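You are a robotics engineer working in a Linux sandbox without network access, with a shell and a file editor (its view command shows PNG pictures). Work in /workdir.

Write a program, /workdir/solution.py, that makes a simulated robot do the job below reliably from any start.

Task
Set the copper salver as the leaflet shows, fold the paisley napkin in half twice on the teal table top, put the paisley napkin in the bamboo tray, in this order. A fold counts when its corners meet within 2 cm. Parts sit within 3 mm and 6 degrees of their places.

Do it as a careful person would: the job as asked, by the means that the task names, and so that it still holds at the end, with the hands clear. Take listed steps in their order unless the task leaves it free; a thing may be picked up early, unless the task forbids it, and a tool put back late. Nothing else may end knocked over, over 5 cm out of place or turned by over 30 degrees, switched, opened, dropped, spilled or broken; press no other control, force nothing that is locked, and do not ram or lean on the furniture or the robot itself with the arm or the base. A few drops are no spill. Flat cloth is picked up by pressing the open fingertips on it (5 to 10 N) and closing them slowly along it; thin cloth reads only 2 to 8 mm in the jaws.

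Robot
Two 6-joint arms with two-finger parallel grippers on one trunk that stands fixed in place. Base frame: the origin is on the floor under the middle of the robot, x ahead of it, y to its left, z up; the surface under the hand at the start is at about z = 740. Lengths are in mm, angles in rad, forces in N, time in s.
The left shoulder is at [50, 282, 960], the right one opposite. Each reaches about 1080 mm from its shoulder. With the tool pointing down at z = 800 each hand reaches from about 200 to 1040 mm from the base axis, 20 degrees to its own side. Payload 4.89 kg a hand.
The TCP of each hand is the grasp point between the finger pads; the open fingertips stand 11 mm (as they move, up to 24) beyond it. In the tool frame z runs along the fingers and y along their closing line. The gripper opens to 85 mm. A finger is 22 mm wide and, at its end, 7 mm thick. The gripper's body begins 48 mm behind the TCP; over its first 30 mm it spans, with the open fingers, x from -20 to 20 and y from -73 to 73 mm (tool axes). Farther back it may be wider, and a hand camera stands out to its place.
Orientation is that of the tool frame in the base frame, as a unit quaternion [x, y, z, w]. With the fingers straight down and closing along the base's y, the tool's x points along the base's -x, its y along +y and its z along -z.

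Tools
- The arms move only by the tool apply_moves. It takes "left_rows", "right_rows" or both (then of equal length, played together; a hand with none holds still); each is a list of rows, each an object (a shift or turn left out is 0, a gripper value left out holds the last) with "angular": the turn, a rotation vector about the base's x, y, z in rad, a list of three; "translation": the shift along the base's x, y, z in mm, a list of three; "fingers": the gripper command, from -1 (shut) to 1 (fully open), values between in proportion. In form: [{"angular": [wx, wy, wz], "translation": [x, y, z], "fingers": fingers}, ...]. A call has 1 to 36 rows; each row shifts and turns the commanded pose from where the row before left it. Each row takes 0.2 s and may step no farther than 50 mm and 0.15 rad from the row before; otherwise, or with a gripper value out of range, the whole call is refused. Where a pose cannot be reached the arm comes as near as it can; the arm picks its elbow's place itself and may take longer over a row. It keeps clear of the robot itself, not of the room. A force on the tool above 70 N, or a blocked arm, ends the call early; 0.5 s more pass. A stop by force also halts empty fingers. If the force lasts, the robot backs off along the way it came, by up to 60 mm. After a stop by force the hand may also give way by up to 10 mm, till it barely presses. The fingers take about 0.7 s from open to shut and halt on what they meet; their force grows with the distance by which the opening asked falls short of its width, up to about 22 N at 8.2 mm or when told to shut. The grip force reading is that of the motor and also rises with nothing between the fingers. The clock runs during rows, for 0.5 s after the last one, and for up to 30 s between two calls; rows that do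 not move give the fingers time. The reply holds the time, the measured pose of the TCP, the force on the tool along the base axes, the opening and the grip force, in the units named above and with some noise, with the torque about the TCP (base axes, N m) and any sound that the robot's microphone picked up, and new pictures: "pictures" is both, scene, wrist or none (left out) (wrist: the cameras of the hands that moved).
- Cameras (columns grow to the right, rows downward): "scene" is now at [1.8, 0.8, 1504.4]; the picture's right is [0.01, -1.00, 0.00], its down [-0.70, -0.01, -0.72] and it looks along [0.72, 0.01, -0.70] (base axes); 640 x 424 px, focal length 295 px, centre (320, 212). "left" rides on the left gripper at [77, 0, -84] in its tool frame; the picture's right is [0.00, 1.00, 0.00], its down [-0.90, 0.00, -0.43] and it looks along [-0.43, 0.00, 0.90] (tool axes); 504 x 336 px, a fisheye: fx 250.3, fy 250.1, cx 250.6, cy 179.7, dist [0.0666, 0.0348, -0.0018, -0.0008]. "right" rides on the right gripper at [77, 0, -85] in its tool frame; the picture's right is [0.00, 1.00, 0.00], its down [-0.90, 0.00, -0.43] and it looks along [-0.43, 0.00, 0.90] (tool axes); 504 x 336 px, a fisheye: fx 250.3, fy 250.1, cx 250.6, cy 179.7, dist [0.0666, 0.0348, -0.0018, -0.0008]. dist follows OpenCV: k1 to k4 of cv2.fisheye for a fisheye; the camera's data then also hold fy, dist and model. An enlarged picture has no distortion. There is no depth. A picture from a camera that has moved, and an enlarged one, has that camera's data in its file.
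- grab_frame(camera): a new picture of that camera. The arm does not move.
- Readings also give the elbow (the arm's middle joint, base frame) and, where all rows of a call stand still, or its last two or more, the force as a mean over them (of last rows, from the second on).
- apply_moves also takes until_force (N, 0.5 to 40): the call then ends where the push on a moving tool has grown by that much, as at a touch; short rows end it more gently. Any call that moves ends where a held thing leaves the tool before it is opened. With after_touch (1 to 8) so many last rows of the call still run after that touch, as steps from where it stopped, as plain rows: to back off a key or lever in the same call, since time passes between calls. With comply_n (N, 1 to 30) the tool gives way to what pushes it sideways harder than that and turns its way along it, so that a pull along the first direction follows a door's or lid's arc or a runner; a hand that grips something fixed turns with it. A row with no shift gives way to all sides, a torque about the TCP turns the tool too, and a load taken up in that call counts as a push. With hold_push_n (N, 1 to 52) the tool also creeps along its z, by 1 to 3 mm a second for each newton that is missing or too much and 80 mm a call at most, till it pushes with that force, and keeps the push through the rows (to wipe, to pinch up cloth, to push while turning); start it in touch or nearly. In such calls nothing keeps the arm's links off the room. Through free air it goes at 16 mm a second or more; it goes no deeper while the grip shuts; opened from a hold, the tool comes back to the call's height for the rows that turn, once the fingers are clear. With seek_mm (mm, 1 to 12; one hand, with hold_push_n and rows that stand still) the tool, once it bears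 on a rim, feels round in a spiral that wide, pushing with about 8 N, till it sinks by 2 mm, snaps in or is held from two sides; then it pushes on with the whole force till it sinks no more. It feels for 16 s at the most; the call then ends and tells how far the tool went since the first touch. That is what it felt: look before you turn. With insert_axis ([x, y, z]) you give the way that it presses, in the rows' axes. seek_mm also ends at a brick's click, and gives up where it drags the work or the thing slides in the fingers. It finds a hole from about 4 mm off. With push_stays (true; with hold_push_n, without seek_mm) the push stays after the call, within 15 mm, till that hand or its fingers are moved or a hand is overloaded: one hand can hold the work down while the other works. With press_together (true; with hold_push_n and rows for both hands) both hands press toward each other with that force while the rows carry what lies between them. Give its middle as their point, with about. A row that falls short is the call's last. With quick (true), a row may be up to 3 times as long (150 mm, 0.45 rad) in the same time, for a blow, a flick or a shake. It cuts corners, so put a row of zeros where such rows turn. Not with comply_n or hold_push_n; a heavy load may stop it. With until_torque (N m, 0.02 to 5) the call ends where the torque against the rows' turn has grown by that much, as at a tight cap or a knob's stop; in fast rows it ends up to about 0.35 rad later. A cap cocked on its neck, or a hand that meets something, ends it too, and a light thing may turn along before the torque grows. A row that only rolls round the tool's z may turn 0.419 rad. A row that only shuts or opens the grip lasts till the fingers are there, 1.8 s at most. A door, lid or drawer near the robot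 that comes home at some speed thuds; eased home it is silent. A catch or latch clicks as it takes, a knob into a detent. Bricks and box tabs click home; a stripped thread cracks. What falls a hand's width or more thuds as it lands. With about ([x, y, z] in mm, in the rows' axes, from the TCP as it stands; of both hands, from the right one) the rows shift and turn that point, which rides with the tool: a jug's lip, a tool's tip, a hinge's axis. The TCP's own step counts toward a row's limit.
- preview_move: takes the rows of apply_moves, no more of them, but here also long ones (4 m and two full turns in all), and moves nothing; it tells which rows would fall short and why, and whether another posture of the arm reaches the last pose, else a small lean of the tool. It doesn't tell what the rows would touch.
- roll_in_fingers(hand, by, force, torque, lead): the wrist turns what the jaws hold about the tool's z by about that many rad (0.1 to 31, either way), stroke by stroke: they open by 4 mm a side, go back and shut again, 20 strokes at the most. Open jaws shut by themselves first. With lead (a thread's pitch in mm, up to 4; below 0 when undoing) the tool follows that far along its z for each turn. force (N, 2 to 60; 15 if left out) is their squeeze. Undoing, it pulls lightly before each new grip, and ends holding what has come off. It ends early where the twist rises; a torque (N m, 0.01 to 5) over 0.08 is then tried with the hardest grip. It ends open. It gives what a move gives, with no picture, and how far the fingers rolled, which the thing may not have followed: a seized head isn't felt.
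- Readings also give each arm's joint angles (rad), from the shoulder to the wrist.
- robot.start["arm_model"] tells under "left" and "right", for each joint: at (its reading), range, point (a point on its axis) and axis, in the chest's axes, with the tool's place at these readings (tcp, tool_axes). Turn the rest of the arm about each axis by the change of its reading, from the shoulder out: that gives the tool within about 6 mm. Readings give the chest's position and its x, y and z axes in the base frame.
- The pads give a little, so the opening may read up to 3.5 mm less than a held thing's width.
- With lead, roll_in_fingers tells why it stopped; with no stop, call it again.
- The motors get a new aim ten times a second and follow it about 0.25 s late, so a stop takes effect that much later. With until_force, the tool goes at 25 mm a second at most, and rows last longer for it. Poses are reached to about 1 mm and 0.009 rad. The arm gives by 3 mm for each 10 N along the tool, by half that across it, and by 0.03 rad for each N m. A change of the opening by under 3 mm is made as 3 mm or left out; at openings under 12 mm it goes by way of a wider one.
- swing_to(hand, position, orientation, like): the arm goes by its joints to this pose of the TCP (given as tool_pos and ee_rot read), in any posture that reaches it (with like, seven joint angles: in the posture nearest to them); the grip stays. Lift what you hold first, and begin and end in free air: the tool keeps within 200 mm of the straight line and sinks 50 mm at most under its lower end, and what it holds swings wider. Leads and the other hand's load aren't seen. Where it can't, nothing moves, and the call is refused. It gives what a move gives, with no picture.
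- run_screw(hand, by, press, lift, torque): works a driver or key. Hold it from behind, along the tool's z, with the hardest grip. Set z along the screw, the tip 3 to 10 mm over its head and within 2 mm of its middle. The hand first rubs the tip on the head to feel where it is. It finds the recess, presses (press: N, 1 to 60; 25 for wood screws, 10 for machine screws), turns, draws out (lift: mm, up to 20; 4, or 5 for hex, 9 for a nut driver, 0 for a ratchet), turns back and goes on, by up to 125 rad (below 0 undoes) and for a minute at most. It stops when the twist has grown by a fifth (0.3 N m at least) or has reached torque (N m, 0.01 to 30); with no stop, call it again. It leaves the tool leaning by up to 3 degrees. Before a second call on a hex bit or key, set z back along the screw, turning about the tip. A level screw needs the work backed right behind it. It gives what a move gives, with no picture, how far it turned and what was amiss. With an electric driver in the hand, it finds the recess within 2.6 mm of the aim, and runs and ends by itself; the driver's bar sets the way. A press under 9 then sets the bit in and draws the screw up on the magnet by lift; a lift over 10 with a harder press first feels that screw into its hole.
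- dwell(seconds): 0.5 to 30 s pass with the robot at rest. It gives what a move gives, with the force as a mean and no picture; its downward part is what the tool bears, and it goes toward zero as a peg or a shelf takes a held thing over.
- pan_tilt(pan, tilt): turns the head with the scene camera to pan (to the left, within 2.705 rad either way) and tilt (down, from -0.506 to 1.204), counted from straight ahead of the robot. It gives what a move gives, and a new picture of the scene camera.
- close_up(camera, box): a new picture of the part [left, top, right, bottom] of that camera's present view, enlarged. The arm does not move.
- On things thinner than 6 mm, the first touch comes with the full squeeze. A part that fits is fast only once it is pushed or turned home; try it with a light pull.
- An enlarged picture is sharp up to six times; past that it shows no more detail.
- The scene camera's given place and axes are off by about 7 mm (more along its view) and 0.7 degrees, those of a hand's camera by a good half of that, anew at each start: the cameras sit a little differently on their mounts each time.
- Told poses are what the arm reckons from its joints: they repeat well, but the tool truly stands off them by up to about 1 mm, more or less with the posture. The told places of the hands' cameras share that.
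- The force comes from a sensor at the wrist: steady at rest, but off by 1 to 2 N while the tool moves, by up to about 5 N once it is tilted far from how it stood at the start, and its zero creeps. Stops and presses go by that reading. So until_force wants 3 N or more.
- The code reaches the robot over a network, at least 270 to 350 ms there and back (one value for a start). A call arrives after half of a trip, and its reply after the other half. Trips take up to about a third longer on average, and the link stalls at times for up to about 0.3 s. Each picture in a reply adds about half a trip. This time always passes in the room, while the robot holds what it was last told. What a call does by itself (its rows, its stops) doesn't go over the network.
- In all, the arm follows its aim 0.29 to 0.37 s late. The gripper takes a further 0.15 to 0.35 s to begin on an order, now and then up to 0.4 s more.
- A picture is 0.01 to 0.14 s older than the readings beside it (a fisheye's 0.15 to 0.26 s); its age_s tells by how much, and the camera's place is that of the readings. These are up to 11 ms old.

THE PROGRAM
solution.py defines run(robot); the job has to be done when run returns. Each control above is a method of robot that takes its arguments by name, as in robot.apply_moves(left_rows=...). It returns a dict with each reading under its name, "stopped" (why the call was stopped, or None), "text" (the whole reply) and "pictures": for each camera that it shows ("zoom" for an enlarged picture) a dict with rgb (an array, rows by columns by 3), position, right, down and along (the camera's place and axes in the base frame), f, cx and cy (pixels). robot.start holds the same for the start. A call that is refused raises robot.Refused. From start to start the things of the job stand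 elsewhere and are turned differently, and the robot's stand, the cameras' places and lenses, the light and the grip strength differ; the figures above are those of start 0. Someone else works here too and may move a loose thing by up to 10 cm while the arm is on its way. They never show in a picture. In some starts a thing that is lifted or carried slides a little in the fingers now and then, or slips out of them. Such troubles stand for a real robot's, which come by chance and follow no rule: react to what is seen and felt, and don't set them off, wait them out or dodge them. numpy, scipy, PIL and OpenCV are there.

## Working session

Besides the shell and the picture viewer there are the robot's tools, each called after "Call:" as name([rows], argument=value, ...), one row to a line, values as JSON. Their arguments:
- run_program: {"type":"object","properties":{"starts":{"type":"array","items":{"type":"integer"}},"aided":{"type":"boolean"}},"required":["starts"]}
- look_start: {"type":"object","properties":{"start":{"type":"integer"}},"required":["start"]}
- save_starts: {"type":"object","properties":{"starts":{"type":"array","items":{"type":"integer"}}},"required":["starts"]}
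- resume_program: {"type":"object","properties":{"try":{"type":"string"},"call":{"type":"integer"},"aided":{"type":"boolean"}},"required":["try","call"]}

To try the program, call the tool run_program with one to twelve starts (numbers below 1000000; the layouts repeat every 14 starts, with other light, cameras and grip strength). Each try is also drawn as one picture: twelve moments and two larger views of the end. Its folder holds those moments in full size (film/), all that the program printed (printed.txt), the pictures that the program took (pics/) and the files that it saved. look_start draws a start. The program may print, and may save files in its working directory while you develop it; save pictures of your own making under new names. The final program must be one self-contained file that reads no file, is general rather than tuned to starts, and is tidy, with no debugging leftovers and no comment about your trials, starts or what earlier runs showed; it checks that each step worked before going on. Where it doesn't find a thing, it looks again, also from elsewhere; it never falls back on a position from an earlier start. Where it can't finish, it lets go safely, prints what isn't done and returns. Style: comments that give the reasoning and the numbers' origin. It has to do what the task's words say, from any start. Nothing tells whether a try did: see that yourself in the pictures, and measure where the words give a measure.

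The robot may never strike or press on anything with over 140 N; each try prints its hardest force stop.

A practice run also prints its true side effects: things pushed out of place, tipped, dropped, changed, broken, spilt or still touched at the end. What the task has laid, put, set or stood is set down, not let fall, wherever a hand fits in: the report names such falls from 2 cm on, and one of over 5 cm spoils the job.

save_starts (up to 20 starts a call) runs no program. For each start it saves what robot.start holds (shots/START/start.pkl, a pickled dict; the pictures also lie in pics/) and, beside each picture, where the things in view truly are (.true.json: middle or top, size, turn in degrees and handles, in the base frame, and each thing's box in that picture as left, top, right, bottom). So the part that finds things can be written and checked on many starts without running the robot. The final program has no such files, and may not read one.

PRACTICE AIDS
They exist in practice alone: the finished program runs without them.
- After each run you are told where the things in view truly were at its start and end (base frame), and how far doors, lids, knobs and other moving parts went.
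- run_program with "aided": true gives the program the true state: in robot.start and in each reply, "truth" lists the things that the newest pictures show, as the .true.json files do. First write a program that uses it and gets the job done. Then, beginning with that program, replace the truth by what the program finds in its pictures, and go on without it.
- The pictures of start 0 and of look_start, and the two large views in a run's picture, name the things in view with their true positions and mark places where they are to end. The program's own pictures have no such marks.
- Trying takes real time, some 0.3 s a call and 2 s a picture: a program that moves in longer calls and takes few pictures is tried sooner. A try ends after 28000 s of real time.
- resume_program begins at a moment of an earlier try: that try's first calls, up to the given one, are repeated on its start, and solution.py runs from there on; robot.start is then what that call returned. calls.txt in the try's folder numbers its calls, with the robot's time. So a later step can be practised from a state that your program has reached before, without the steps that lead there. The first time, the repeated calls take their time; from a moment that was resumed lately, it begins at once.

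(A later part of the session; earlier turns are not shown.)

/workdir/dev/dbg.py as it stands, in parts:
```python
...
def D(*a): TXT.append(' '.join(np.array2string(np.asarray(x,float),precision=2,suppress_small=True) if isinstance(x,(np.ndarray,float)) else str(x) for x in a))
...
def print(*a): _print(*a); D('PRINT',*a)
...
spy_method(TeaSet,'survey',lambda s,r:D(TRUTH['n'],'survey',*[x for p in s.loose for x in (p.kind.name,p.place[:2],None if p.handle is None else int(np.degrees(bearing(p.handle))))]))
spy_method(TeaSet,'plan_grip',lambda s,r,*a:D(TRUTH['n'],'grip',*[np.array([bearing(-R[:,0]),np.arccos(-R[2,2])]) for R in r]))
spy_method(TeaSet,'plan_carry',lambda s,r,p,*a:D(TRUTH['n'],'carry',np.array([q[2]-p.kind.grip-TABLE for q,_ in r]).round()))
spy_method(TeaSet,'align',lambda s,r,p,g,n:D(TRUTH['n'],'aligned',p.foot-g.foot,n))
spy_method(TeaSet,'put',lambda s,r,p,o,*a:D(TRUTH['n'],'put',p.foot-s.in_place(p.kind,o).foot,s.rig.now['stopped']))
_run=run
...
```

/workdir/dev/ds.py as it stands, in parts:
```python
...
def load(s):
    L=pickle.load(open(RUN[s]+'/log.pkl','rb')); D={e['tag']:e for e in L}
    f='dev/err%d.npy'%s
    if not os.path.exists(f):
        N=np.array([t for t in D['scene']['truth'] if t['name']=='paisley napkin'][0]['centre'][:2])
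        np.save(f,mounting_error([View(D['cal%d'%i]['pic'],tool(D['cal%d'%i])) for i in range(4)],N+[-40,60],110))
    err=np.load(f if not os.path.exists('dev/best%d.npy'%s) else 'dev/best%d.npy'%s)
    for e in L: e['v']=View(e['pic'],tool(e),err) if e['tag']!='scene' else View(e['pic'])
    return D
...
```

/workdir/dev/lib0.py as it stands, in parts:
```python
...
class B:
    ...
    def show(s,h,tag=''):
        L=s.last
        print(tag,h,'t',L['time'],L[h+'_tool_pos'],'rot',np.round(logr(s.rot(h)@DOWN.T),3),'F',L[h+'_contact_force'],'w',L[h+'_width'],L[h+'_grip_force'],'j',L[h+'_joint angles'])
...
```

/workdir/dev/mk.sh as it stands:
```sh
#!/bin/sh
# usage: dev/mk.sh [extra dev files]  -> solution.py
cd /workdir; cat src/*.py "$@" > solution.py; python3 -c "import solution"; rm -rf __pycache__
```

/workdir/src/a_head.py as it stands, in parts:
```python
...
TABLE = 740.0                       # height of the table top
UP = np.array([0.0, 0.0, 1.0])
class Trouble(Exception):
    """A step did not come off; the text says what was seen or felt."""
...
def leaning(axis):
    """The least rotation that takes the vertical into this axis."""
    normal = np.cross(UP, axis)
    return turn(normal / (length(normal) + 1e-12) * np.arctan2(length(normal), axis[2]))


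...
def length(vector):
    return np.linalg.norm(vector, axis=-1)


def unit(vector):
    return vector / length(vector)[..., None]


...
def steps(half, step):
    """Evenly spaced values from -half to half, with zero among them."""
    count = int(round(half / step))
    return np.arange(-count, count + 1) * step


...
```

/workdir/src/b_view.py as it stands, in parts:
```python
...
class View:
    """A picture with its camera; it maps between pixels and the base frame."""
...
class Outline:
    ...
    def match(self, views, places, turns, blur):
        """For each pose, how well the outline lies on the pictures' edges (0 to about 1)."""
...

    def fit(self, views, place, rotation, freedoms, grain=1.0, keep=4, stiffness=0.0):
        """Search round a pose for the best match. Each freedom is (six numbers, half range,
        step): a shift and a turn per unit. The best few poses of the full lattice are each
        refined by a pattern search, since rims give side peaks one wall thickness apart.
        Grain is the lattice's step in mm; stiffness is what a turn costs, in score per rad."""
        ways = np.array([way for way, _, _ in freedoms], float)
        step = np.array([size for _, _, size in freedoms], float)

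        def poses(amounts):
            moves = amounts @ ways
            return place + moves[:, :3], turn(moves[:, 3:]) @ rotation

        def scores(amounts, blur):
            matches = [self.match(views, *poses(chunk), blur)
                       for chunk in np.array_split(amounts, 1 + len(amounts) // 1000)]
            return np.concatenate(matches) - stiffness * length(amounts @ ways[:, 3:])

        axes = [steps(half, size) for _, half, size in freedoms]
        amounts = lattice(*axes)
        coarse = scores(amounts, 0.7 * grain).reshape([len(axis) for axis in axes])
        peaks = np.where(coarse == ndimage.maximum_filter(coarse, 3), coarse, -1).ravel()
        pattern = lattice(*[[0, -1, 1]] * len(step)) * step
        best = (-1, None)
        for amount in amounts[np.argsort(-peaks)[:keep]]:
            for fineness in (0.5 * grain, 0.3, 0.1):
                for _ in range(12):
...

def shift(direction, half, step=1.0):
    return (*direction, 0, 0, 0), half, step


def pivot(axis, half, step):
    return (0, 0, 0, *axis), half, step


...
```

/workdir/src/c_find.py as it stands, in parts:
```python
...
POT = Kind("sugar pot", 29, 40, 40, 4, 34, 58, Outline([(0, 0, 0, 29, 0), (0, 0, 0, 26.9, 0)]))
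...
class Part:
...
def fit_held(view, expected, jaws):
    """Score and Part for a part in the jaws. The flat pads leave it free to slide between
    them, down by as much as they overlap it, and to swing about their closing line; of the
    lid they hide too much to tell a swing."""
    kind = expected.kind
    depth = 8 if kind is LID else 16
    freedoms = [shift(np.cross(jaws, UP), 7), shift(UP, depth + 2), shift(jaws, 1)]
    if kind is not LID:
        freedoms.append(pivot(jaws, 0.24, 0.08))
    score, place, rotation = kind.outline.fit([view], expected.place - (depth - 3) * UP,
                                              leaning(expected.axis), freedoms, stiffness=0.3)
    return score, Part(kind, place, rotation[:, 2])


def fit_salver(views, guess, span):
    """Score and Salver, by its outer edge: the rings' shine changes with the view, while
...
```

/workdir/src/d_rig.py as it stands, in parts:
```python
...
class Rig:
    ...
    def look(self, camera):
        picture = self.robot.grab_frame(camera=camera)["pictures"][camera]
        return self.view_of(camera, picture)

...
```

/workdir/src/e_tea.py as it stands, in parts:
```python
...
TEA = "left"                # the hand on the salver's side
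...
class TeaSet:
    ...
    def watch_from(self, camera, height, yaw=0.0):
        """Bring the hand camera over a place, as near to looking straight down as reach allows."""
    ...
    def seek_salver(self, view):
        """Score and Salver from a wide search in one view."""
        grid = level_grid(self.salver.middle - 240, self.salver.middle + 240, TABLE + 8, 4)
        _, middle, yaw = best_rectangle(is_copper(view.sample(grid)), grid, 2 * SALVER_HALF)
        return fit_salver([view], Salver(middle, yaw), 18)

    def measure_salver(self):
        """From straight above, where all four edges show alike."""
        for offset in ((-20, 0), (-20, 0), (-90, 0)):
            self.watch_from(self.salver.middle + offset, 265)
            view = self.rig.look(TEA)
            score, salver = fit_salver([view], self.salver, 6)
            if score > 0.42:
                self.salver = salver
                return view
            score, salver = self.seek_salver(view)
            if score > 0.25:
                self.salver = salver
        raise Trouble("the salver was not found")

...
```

```bash
cd /workdir; cat runs/019_start0/dbg.txt | cut -c1-170; echo; head -50 runs/019_start7/dbg.txt | cut -c1-170
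```

```text
calib left [ 1.9   1.54 -5.57 -3.52 -9.83 -1.78]
20 fit_salver measure_salver 0.47 [869.3 179.9] 0.36 ERR [-8.7 -0.1]
26 survey lid [629.  110.9] None glass [657.  193.9] None glass holder [740.  158.9] 85 glass [853.  380.9] None glass holder [721.  407.9] 13 sugar pot [726.   67.9] Non
26 grip [-0.17  0.  ] [-0.  0.]
28 fit_standing recheck sugar pot 0.55 [726.9  67.  780. ] tilt 0. ERR [0.9 0.  0. ] 0 cpu 0.1
30 fit_standing recheck sugar pot 0.54 [726.7  66.8 780. ] tilt 0. ERR [ 0.7 -0.2  0. ] 0 cpu 0.1
33 fit_standing recheck sugar pot 0.5 [726.7  66.9 780. ] tilt 0. ERR [ 0.7 -0.1  0. ] 0 cpu 0.1
35 carry [42. 42. 42. 42. 42. 42. 42. 42. 42. 42. 42. 42. 42. 42. 42. 42. 42.]
37 fit_salver follow_salver 0.37 [874.2 179.9] 0.14 ERR [-3.8 -0.1]
38 fit_held measure_held sugar pot 0.68 [905.64 179.61 821.9 ] tilt 0.11 ERR [ 0.64  0.61 -0.1 ] 0 cpu 0.5
39 aligned [-0.37  0.55 38.9 ] [0. 0.]
42 fit_held measure_held sugar pot 0.7 [911.12 180.31 787.4 ] tilt 0.15 ERR [1.12 0.31 0.4 ] 0 cpu 0.5
44 fit_salver follow_salver 0.5 [879.7 180. ] -0. ERR [1.7 0. ]
45 fit_held measure_held sugar pot 0.7 [909.73 180.41 796.6 ] tilt 0.11 ERR [ 0.73  0.41 -0.4 ] 0 cpu 0.6
46 aligned [ 0.33 -0.77 13.1 ] [0. 0.]
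48 put [ 0.53 -0.47  0.4 ] stopped in row 12 (left hand): the force on the tool changed by as much as was asked; the commanded pose now lies on the row's line, as far alo
52 fit_salver measure_salver 0.73 [877.8 179.9] 0.14 ERR [-0.2 -0.1]
53 fit_standing inspect sugar pot 0.53 [916.5  179.89 784.  ] tilt 0. ERR [1.5  0.89 0.  ] 0 cpu 0.1
55 fit_salver measure_salver 0.75 [879.  179.7] -0.29 ERR [ 1.  -0.3]
61 survey lid [629.  110.7] None glass [854.  380.7] None glass holder [740.  159.7] 84 glass [657.  193.7] None glass holder [721.  407.7] 16
61 grip [0.52 0.  ] [0.7 0. ]
63 fit_standing recheck lid 0.77 [629.  111.9 750. ] tilt 0. ERR [1.  0.9 0.5] 0 cpu 0.1
65 fit_standing recheck lid 0.69 [629.1 111.6 750. ] tilt 0. ERR [1.1 0.6 0.5] 0 cpu 0.2
68 fit_standing recheck lid 0.58 [629.  111.9 750. ] tilt 0. ERR [1.  0.9 0.5] 0 cpu 0.1
70 carry [30. 30. 30. 30. 30. 31. 31. 31. 31. 31. 31. 31. 31. 31. 31. 31. 31. 31.
 63. 63. 63. 63.]
72 fit_salver follow_salver 0.59 [878.4 179.8] 0. ERR [ 0.4 -0.2]
73 fit_held measure_held lid 0.37 [914.84 177.73 813.6 ] tilt 0.65 ERR [-0.16 -0.27  1.1 ] 1 cpu 0.2
74 aligned [-0.01 -0.19 26.5 ] [0. 0.]
76 put [-0.01 -0.19  1.7 ] stopped in row 12 (left hand): the force on the tool changed by as much as was asked; the commanded pose now lies on the row's line, as far alo
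80 fit_salver measure_salver 0.73 [878.9 179.8] -0.14 ERR [ 0.9 -0.2]
81 fit_standing inspect lid 0.7 [917.85 180.05 787.  ] tilt 0. ERR [0.85 0.05 0.5 ] 0 cpu 0.1
83 fit_salver measure_salver 0.75 [878.9 179.7] -0.21 ERR [ 0.9 -0.3]
89 survey glass holder [740.  158.7] 85 glass [657.  193.7] None glass [853.  380.7] None glass holder [721.  407.7] 15
91 fit_standing recheck glass holder 0.66 [740.3 160.  780. ] tilt 0. ERR [ 1.11 -0.74  0.  ] 0 cpu 0.1
91 grip [2.01 0.  ] [-1.06  0.  ]
93 fit_standing recheck glass holder 0.85 [739. 160. 780.] tilt 0. ERR [-0.19 -0.74  0.  ] 0 cpu 0.1
95 fit_standing recheck glass holder 0.66 [739.  160.1 780. ] tilt 0. ERR [-0.19 -0.64  0.  ] 0 cpu 0.1
98 fit_standing recheck glass holder 0.63 [739.2 160.1 780. ] tilt 0. ERR [ 0.01 -0.64  0.  ] 0 cpu 0.1
100 carry [42. 42. 42. 42. 42. 42. 42. 42. 42. 42. 42. 42. 42. 42. 42. 42. 42. 42.
 42. 42. 42. 42. 42. 42. 42. 42. 42. 42.]
102 fit_salver follow_salver 0.38 [879.2 180. ] -0.21 ERR [1.2 0. ]
103 fit_held measure_held glass holder 0.7 [848.59 134.17 822.2 ] tilt 0.11 ERR [ 1.4  -0.09 -0.8 ] 0 cpu 0.5
104 aligned [-0.28  0.33 38.  ] [0. 0.]
106 put [ 0.22  0.53 -0.2 ] stopped in row 14 (left hand): the force on the tool changed by as much as was asked; the commanded pose now lies on the row's line, as far al
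110 fit_salver measure_salver 0.7 [878.2 179.6] 0.07 ERR [ 0.2 -0.4]
111 fit_standing inspect glass holder 0.66 [846.96 135.86 784.  ] tilt 0. ERR [0.96 0.56 0.  ] 0 cpu 0.1
113 fit_salver measure_salver 0.72 [879.2 179.5] -0.5 ERR [ 1.2 -0.5]
119 survey glass [657.  193.5] None glass [854.  380.5] None glass holder [721.  408.5] 14
121 fit_standing recheck glass holder 0.57 [721.7 409.  780. ] tilt 0. ERR [ 0.64 -0.44  0.  ] 0 cpu 0.1
121 grip [0.35 0.  ] [-1.5  0. ]
123 fit_standing recheck glass holder 0.7 [721.4 409.3 780. ] tilt 0. ERR [ 0.34 -0.14  0.  ] 0 cpu 0.1
125 fit_standing recheck glass holder 0.73 [721.4 409.3 780. ] tilt 0. ERR [ 0.34 -0.14  0.  ] 0 cpu 0.1
128 fit_standing recheck glass holder 0.79 [721.3 409.1 780. ] tilt 0. ERR [ 0.24 -0.34  0.  ] 0 cpu 0.1
130 carry [42. 42. 42. 42. 42. 42. 42. 42. 42. 42. 42. 42. 42. 42. 42. 42. 42. 42.]
132 fit_salver follow_salver 0.45 [879.5 180.3] 0.43 ERR [1.5 0.3]
133 fit_held measure_held glass holder 0.68 [848.13 223.88 821.9 ] tilt 0.26 ERR [ 1.   -0.35 -0.1 ] 0 cpu 0.4
134 aligned [ 0.01 -0.14 38.  ] [0. 0.]
136 put [ 0.4  -0.44  0.  ] stopped in row 14 (left hand): the force on the tool changed by as much as was asked; the commanded pose now lies on the row's line, as far al
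140 fit_salver measure_salver 0.71 [879.  179.6] -0.36 ERR [ 1.  -0.4]
141 fit_standing inspect glass holder 0.72 [847.78 225.6  784.  ] tilt 0. ERR [0.62 0.3  0.  ] 0 cpu 0.1
143 fit_salver measure_salver 0.73 [878.9 179.9] -0.07 ERR [ 0.9 -0.1]
149 survey glass [854.  380.9] None glass [658.  193.9] None
149 grip [-0.  0.] [-0.  0.]
151 fit_standing recheck glass 0.65 [658.3 194.4 820. ] tilt 0. ERR [1.3 0.4 0. ] 0 cpu 0.1
153 fit_standing recheck glass 0.65 [658.3 194.6 820. ] tilt 0. ERR [1.3 0.6 0. ] 0 cpu 0.1
156 fit_standing recheck glass 0.61 [658.4 194.5 820. ] tilt 0. ERR [1.4 0.5 0. ] 0 cpu 0.1
158 carry [45. 45. 45. 45. 45. 45. 45. 45. 45. 45. 45. 45. 77. 77. 79. 79.]
160 fit_salver follow_salver 0.6 [877.6 180. ] 0.36 ERR [-0.4  0. ]
161 fit_held measure_held glass 0.51 [845.71 135.9  881.9 ] tilt 0.34 ERR [ 0.71  1.9  -0.1 ] 2 cpu 0.9
162 aligned [ 0.8   0.51 48.5 ] [0. 0.]
164 put [1.08 0.49 1.2 ] stopped in row 31 (left hand): the force on the tool changed by as much as was asked; the commanded pose now lies on the row's line, as far along
168 fit_salver measure_salver 0.69 [879.  179.6] -0.14 ERR [ 1.  -0.4]
169 fit_standing inspect glass 0.57 [847.64 134.13 834.  ] tilt 0. ERR [1.64 0.13 0.  ] 0 cpu 0.1
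171 fit_salver measure_salver 0.67 [878.7 179.5] 0. ERR [ 0.7 -0.5]
177 survey glass [853.  380.5] None
177 grip [0.17 0.  ] [-0.  0.]
179 fit_standing recheck glass 0.66 [853.9 380.8 820. ] tilt 0. ERR [ 0.9 -0.2  0. ] 0 cpu 0.2
181 fit_standing recheck glass 0.65 [854.  381.1 820. ] tilt 0. ERR [1.  0.1 0. ] 0 cpu 0.1
184 fit_standing recheck glass 0.7 [853.8 381.2 820. ] tilt 0. ERR [0.8 0.2 0. ] 0 cpu 0.1
186 carry [44. 44. 44. 44. 44. 44. 44. 44. 44. 76. 77. 79. 79.]
188 fit_salver follow_salver 0.58 [877.9 180. ] -0.21 ERR [-0.1  0. ]
189 fit_held measure_held glass 0.66 [846.38 224.53 898.9 ] tilt 0.52 ERR [ 0.38 -0.47  0.9 ] 0 cpu 0.9
190 aligned [-0.01  0.86 64.7 ] [0. 0.]
192 put [0.89 0.76 0.5 ] stopped in row 32 (left hand): the force on the tool changed by as much as was asked; the commanded pose now lies on the row's line, as far along
196 fit_salver measure_salver 0.63 [879.  179.5] -0.36 ERR [ 1.  -0.5]
197 fit_standing inspect glass 0.57 [847.43 224.9  834.  ] tilt 0. ERR [ 1.43 -0.1   0.  ] 0 cpu 0.2

calib left [ 1.92  3.57  0.87  1.77  2.75 -3.23]
20 fit_salver measure_salver 0.38 [931.5 179.7] 0.07 ERR [ 3.5 -0.3]
20 fit_salver seek_salver 0.81 [926.7 179.7] -0.21 ERR [-1.3 -0.3]
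22 fit_salver measure_salver 0.8 [926.3 179.7] -0.43 ERR [-1.7 -0.3]
28 survey lid [705.   83.7] None glass [733.  286.7] None glass holder [833.  335.7] 57 glass [701.  194.7] None glass holder [782.  169.7] 93 sugar pot [795.   92.7] Non
28 grip [-0.7   0.15] [-0.52  0.15]
30 fit_standing recheck sugar pot 0.65 [793.9  89.7 780. ] tilt 0. ERR [-1.1 -0.3  0. ] 0 cpu 0.2
32 fit_standing recheck sugar pot 0.58 [793.8  89.5 780. ] tilt 0. ERR [-1.2 -0.5  0. ] 0 cpu 0.1
35 fit_standing recheck sugar pot 0.49 [794.   89.5 780. ] tilt 0. ERR [-1.  -0.5  0. ] 0 cpu 0.1
37 carry [42. 42. 42. 42. 42. 42. 42. 42. 42. 42. 42. 42. 42. 42. 42.]
39 fit_salver follow_salver 0.51 [927.6 179.7] 0.43 ERR [-0.4 -0.3]
40 fit_held measure_held sugar pot 0.48 [966.08 175.41 813.8 ] tilt 0.49 ERR [ 4.08 -3.59 -5.2 ] 0 cpu 0.5
41 aligned [-0.66  0.46 30.01] [0. 0.]
43 put [0.23 0.25 0.01] stopped in row 14 (left hand): the force on the tool changed by as much as was asked; the commanded pose now lies on the row's line, as far along 
47 fit_salver measure_salver 0.73 [926.6 179.7] 0.14 ERR [-1.4 -0.3]
48 fit_standing inspect sugar pot 0.36 [963.1  180.59 784.  ] tilt 0. ERR [ 3.1  -1.41 -2.  ] 6 cpu 0.1
54 fit_leaning examine sugar pot 0.5 [960.62 181.27 787.  ] tilt 5.97 ERR [ 0.62 -0.73  1.  ] 6 cpu 2.6
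54 fit_standing examine sugar pot 0.31 [963.3  182.09 784.  ] tilt 0. ERR [ 3.3   0.09 -2.  ] 6 cpu 0.2
PRINT Again: the sugar pot does not sit as it should
54 grip [-0.01  0.22] [-0.   0.3]
56 fit_standing recheck sugar pot 0.57 [960.72 181.27 787.  ] tilt 5.97 ERR [ 0.72 -0.73  1.  ] 6 cpu 0.1
58 fit_standing recheck sugar pot 0.53 [960.12 180.97 787.  ] tilt 5.97 ERR [ 0.12 -1.03  1.  ] 6 cpu 0.1
61 fit_standing recheck sugar pot 0.39 [958.72 182.67 787.  ] tilt 5.97 ERR [-1.28  0.67  1.  ] 6 cpu 0.1
63 carry [44. 44. 44. 43.]
65 fit_salver follow_salver 0.48 [927.5 179.5] -0.07 ERR [-0.5 -0.5]
66 fit_held measure_held sugar pot 0.56 [964.18 179.84 822.86] tilt 0.37 ERR [-0.82 -0.16 -0.14] 1 cpu 0.6
67 aligned [ 0.33 -0.21 38.56] [0. 0.]
69 put [0.43 0.04 0.56] stopped in row 13 (left hand): the force on the tool changed by as much as was asked; the commanded pose now lies on the row's line, as far along 
73 fit_salver measure_salver 0.74 [926.8 179.7] 0.21 ERR [-1.2 -0.3]
74 fit_standing inspect sugar pot 0.56 [963.7  180.43 784.  ] tilt 0. ERR [-0.3   0.43  0.  ] 0 cpu 0.1
76 fit_salver measure_salver 0.73 [926.7 179.5] 0.07 ERR [-1.3 -0.5]
82 survey lid [705.   83.5] None glass [733.  286.5] None glass holder [834.  335.5] 58 glass holder [782.  169.5] 94 glass [701.  194.5] None
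82 grip [-0.44  0.15] [-0.26  0.15]
84 fit_standing recheck lid 0.77 [705.2  83.8 750. ] tilt 0. ERR [-0.8 -0.2  0.5] 0 cpu 0.1
86 fit_standing recheck lid 0.78 [705.2  83.7 750. ] tilt 0. ERR [-0.8 -0.3  0.5] 0 cpu 0.1
89 fit_standing recheck lid 0.49 [705.2  83.7 750. ] tilt 0. ERR [-0.8 -0.3  0.5] 0 cpu 0.1
91 carry [31. 31. 31. 31. 31. 31. 31. 31. 31. 31. 31. 31. 31. 31. 31. 31. 63. 63.
 63. 63. 63.]
93 fit_salver follow_salver 0.53 [927.5 179.7] 0.36 ERR [-0.5 -0.3]
94 fit_held measure_held lid 0.41 [961.82 179.36 812.3 ] tilt 0.51 ERR [-1.18 -0.64  0.8 ] 0 cpu 0.2
95 aligned [ 0.58  0.28 25.4 ] [0. 0.]
97 put [1.08 0.15 0.7 ] stopped in row 13 (left hand): the force on the tool changed by as much as was asked; the commanded pose now lies on the row's line, as far along 
101 fit_salver measure_salver 0.72 [926.8 179.5] 0.07 ERR [-1.2 -0.5]
102 fit_standing inspect lid 0.6 [964.85 180.34 787.  ] tilt 0. ERR [-0.15  0.34  0.5 ] 0 cpu 0.1
104 fit_salver measure_salver 0.72 [927.2 179.6] -0.36 ERR [-0.8 -0.4]
110 survey glass [733.  286.6] None glass holder [833.  335.6] 56 glass holder [782.  169.6] 94 glass [701.  194.6] None
112 fit_standing recheck glass holder 0.63 [781.8 170.1 780. ] tilt 0. ERR [-0.69 -0.61  0.  ] 0 cpu 0.1
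112 grip [-1.05  0.  ] [2.04 0.  ]
114 fit_standing recheck glass holder 0.73 [781.3 169.1 780. ] tilt 0. ERR [-1.19 -1.61  0.  ] 0 cpu 0.1
116 fit_standing recheck glass holder 0.8 [781.4 169.3 780. ] tilt 0. ERR [-1.09 -1.41  0.  ] 0 cpu 0.1
```

View /workdir/runs/019_start0/film.png

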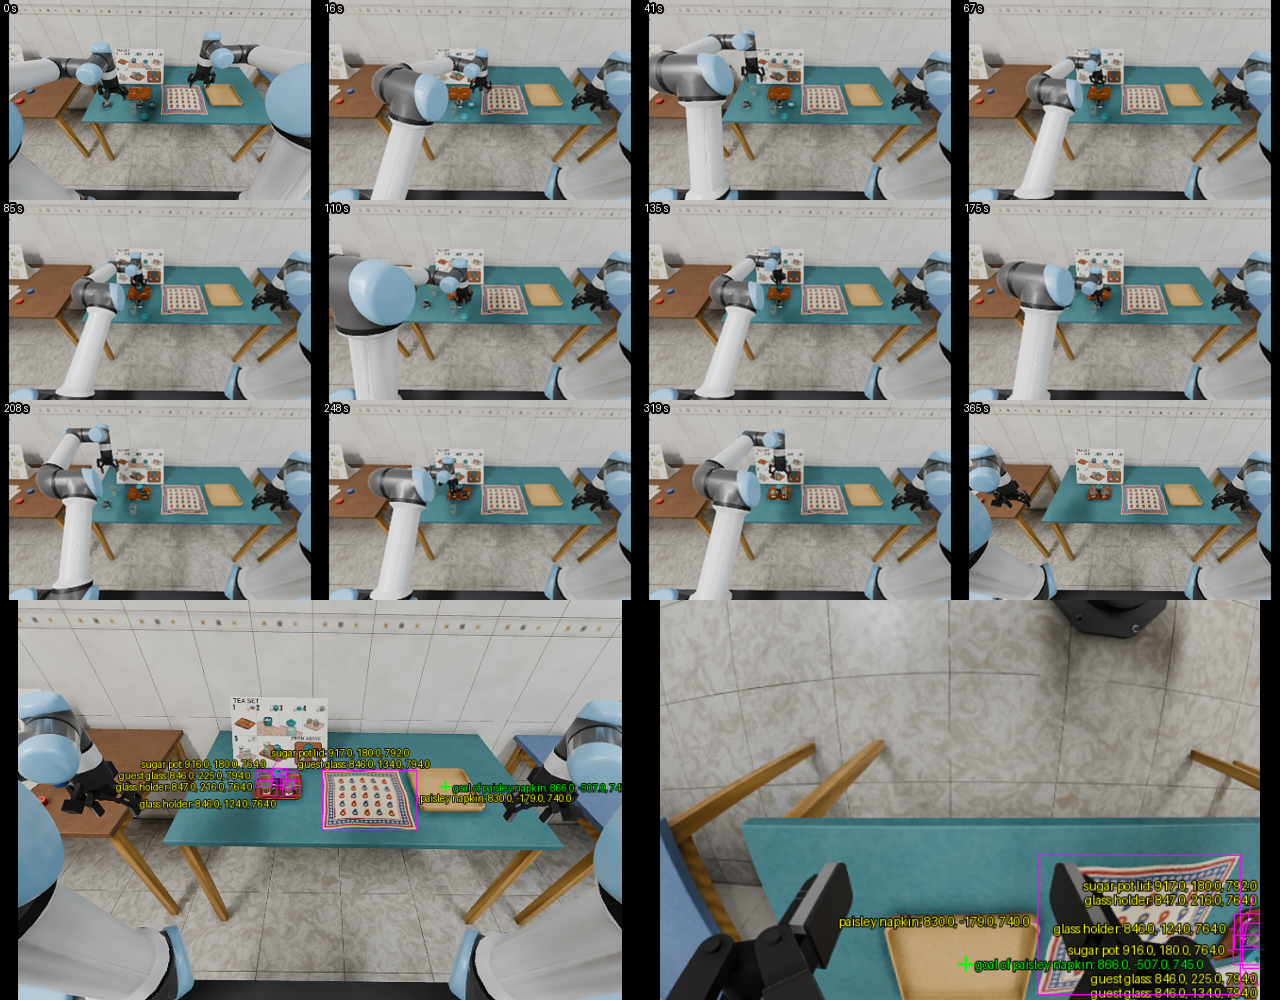

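```bash
cd /workdir; cat > dev/show.py <<'E'
# usage: show.py RUNDIR n1 n2 ... -> m0.png (pictures of those calls from log.pkl)
import sys,pickle,cv2,numpy as np
L=pickle.load(open(sys.argv[1]+'/log.pkl','rb')); want=[int(a) for a in sys.argv[2:]]
ims=[]
for e in L:
    if e['n'] in want:
        im=np.ascontiguousarray(e['pic']['rgb'][...,::-1]); h=420; im=cv2.resize(im,(im.shape[1]*h//im.shape[0],h),interpolation=cv2.INTER_AREA)
        cv2.putText(im,e['tag'],(3,15),0,0.5,(0,255,255),1); ims.append(im)
rows=[];cur=[]
for im in ims:
    if sum(i.shape[1] for i in cur)+im.shape[1]>1700: rows.append(cur);cur=[]
    cur.append(im)
rows.append(cur); W=max(sum(i.shape[1] for i in r) for r in rows)
cv2.imwrite('/workdir/m0.png',np.vstack([np.pad(np.hstack(r),((0,0),(0,W-sum(i.shape[1] for i in r)),(0,0))) for r in rows]))
E
python3 dev/show.py runs/019_start7 35 40 61 66; grep -v "fit_salver\|carry\|^ " runs/019_start7/dbg.txt | awk '$1>116' | cut -c1-140 | grep -v recheck
```

```text
calib left [ 1.92  3.57  0.87  1.77  2.75 -3.23]
PRINT Again: the sugar pot does not sit as it should
124 fit_held measure_held glass holder 0.57 [893.58 135.54 821.7 ] tilt 0.91 ERR [-0.58  1.24 -0.3 ] 1 cpu 0.5
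125 aligned [-0.19 -1.02 37.71] [0. 0.]
127 put [-0.09 -0.92  0.41] stopped in row 12 (left hand): the force on the tool changed by as much as was asked; the commanded pose now lie
132 fit_standing inspect glass holder 0.62 [895.54 134.34 784.  ] tilt 0. ERR [-0.46  1.04  0.  ] 0 cpu 0.1
140 survey glass [733.  286.4] None glass holder [834.  335.4] 57 glass [701.  195.4] None
142 grip [1.05 0.  ] [-1.52  0.  ]
154 fit_held measure_held glass holder 0.69 [893.98 222.38 821.79] tilt 0.88 ERR [-1.02  0.08 -0.21] 0 cpu 0.5
155 aligned [ 0.19 -0.1  37.4 ] [0. 0.]
157 put [0.19 0.2  0.2 ] stopped in row 14 (left hand): the force on the tool changed by as much as was asked; the commanded pose now lies o
162 fit_standing inspect glass holder 0.6 [895.38 225.   784.  ] tilt 0. ERR [-0.62  0.7   0.  ] 0 cpu 0.1
170 survey glass [733.  286.4] None glass [701.  194.4] None
170 grip [-0.  0.] [-0.  0.]
182 fit_held measure_held glass 0.62 [894.45 133.64 899.1 ] tilt 0.57 ERR [-1.55 -0.36  1.1 ] 1 cpu 0.8
183 aligned [-0.6   1.31 64.4 ] [0. 0.]
185 put [-0.76  1.31  0.5 ] stopped in row 32 (left hand): the force on the tool changed by as much as was asked; the commanded pose now lie
190 fit_standing inspect glass 0.53 [895.81 134.91 834.  ] tilt 0. ERR [-0.19 -0.09  0.  ] 0 cpu 0.1
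198 survey glass [733.  286.5] None
198 grip [0.09  nan] [-0.  0.]
210 fit_held measure_held glass 0.64 [894.17 224.66 898.9 ] tilt 0.73 ERR [-0.83 -0.34  0.9 ] 1 cpu 0.8
211 aligned [-1.39 -0.1  65.1 ] [0. 0.]
213 put [-0.89 -0.5   0.9 ] stopped in row 31 (left hand): the force on the tool changed by as much as was asked; the commanded pose now lie
218 fit_standing inspect glass 0.54 [895.33 224.68 834.  ] tilt 0. ERR [-0.67 -0.32  0.  ] 0 cpu 0.1
```

View /workdir/m0.png

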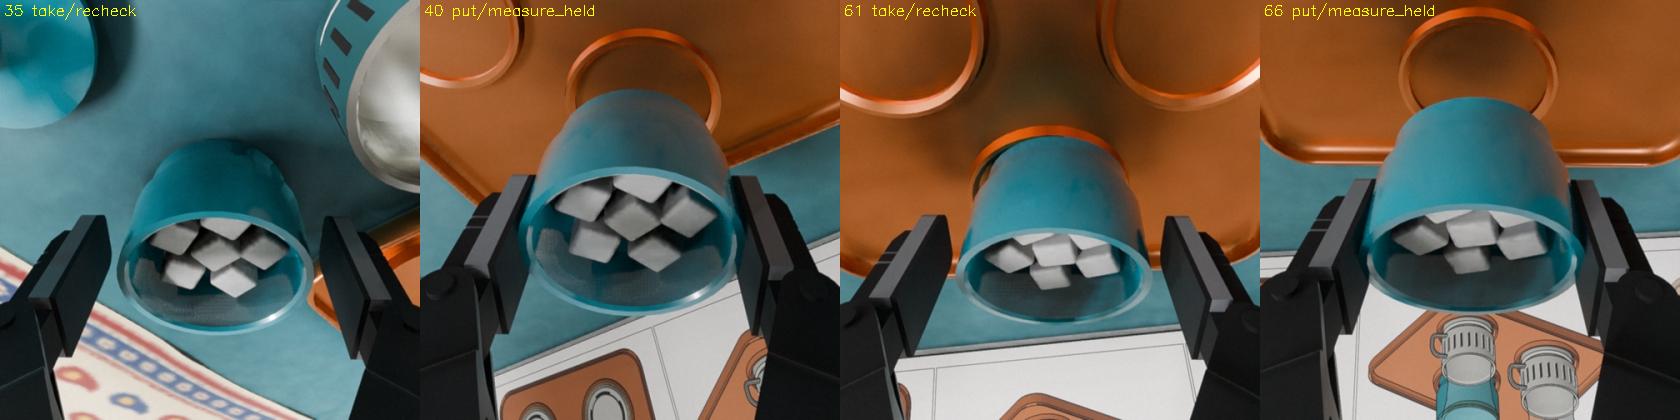

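```bash
cd /workdir; python3 - <<'E'
s=open('src/b_view.py').read()
s=s.replace('''    def fit(self, views, place, rotation, freedoms, grain=1.0, keep=4, stiffness=0.0):
        """Search round a pose for the best match. Each freedom is (six numbers, half range,
        step): a shift and a turn per unit. The best few poses of the full lattice are each
        refined by a pattern search, since rims give side peaks one wall thickness apart.
        Grain is the lattice's step in mm; stiffness is what a turn costs, in score per rad."""
        ways = np.array([way for way, _, _ in freedoms], float)
        step = np.array([size for _, _, size in freedoms], float)
''','''    def fit(self, views, place, rotation, freedoms, grain=1.0, keep=4):
        """Search round a pose for the best match; the freedoms come from shift and pivot.
        The best few poses of the full lattice, whose step is about grain mm, are each refined
        by a pattern search, since rims give side peaks one wall thickness apart."""
        ways, halves, step, costs = (np.array(column, float) for column in zip(*freedoms))
''')
s=s.replace("stiffness * length(amounts @ ways[:, 3:])","abs(amounts) @ costs")
s=s.replace("axes = [steps(half, size) for _, half, size in freedoms]","axes = list(map(steps, halves, step))")
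s=s.replace('''def shift(direction, half, step=1.0):
    return (*direction, 0, 0, 0), half, step


def pivot(axis, half, step):
    return (0, 0, 0, *axis), half, step
''','''def shift(direction, half, step=1.0, cost=0.0):
    """A freedom to move by up to half mm either way; cost is the score it forfeits per mm."""
    return (*direction, 0, 0, 0), half, step, cost


def pivot(axis, half, step, cost=0.0):
    """The same for a turn, in rad."""
    return (0, 0, 0, *axis), half, step, cost
''')
open('src/b_view.py','w').write(s)
s=open('src/c_find.py').read()
s=s.replace('''    lid they hide too much to tell a swing."""''','''    lid they hide too much to tell a swing. Weight pulls it straight down, so the rest is
    believed only if the picture is much the clearer for it."""''')
s=s.replace("shift(np.cross(jaws, UP), 7), shift(UP, depth + 2)","shift(np.cross(jaws, UP), 7, cost=0.025), shift(UP, depth + 2)")
s=s.replace("pivot(jaws, 0.24, 0.08))","pivot(jaws, 0.24, 0.08, cost=0.3))")
s=s.replace("""expected.place - (depth - 3) * UP,
                                              leaning(expected.axis), freedoms, stiffness=0.3)""","""expected.place - (depth - 3) * UP, leaning(expected.axis), freedoms)""")
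open('src/c_find.py','w').write(s)
s=open('src/e_tea.py').read()
a=s.index('        for offset in ((-20, 0), (-20, 0), (-90, 0)):'); b=s.index('        raise Trouble("the salver was not found")')
s=s[:a]+'''        for offset in ((-20, 0), (-20, 0), (-90, 0), (-20, 0)):
            self.watch_from(self.salver.middle + offset, 265)
            view = self.rig.look(TEA)
            score, salver = max(fit_salver([view], self.salver, 6), self.seek_salver(view), key=lambda one: one[0])
            moved = length(salver.middle - self.salver.middle)
            if score > 0.25:
                self.salver = salver
            if score > 0.45 and moved < 25:
                return view
'''+s[b:]
open('src/e_tea.py','w').write(s)
s=open('dev/dbg.py').read()
s=s.replace("np.arccos(-R[2,2])","np.arccos(min(1,-R[2,2]))").replace("D(TRUTH['n'],'carry',np.array([q[2]-p.kind.grip-TABLE for q,_ in r]).round())","D(TRUTH['n'],'carry',*[int(q[2]-p.kind.grip-TABLE) for q,_ in r[::3]])").replace("s.rig.now['stopped']))","bool(s.rig.now['stopped'])))")
open('dev/dbg.py','w').write(s)
E
dev/mk.sh dev/dbg.py; cat > dev/rp.py <<'E'
# offline helpers for logs of the real program
import pickle,numpy as np,cv2,glob,time
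for f in sorted(glob.glob('/workdir/src/*.py')): exec(open(f).read())
def log(run): return pickle.load(open('/workdir/runs/%s/log.pkl'%run,'rb'))
def entry(L,n): return [e for e in L if e['n']==n][0]
def rot(e,hand): return Rotation.from_quat(e['state'][hand+'_ee_rot']).as_matrix()
def view(e): return View(e['pic']) if e['cam']=='scene' else View(e['pic'],rot(e,e['cam']),e['err'])
E
python3 - <<'E'
exec(open('/workdir/dev/rp.py').read())
L=log('019_start7'); e=entry(L,40)
print(e['state']['left_tool_pos'])
p=np.array(e['state']['left_tool_pos'])+6*UP
print(fit_held(view(e),Part(POT,p,UP),rot(e,'left')[:,1]))
print([t for t in e['truth'] if t['name']=='sugar pot'])
E
```

```text
[961.8, 178.9, 815.9]
(0.4773895364347639, Part(kind=Kind(name='sugar pot', radius=29, rim=40, top=40, seat=4, grip=34, width=58, outline=<__main__.Outline object at 0x7fa230166a50>), place=array([961.71655531, 177.56097772, 816.40671297]), axis=array([0., 0., 1.]), handle=None))
[{'name': 'sugar pot', 'centre': [962.0, 179.0, 799.0], 'size': [58.0, 58.0, 40.0], 'yaw': -78.0, 'tilt': 0, 'foot_top_z': [778.0, 819.0]}]
```

```bash
cd /workdir; sed -i 's/shift(UP, depth + 2), shift(jaws, 1)\]/shift(UP, depth + 2), shift(jaws, 1, cost=0.04)]/' src/c_find.py; dev/mk.sh dev/dbg.py
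```

```text
(no output)
```

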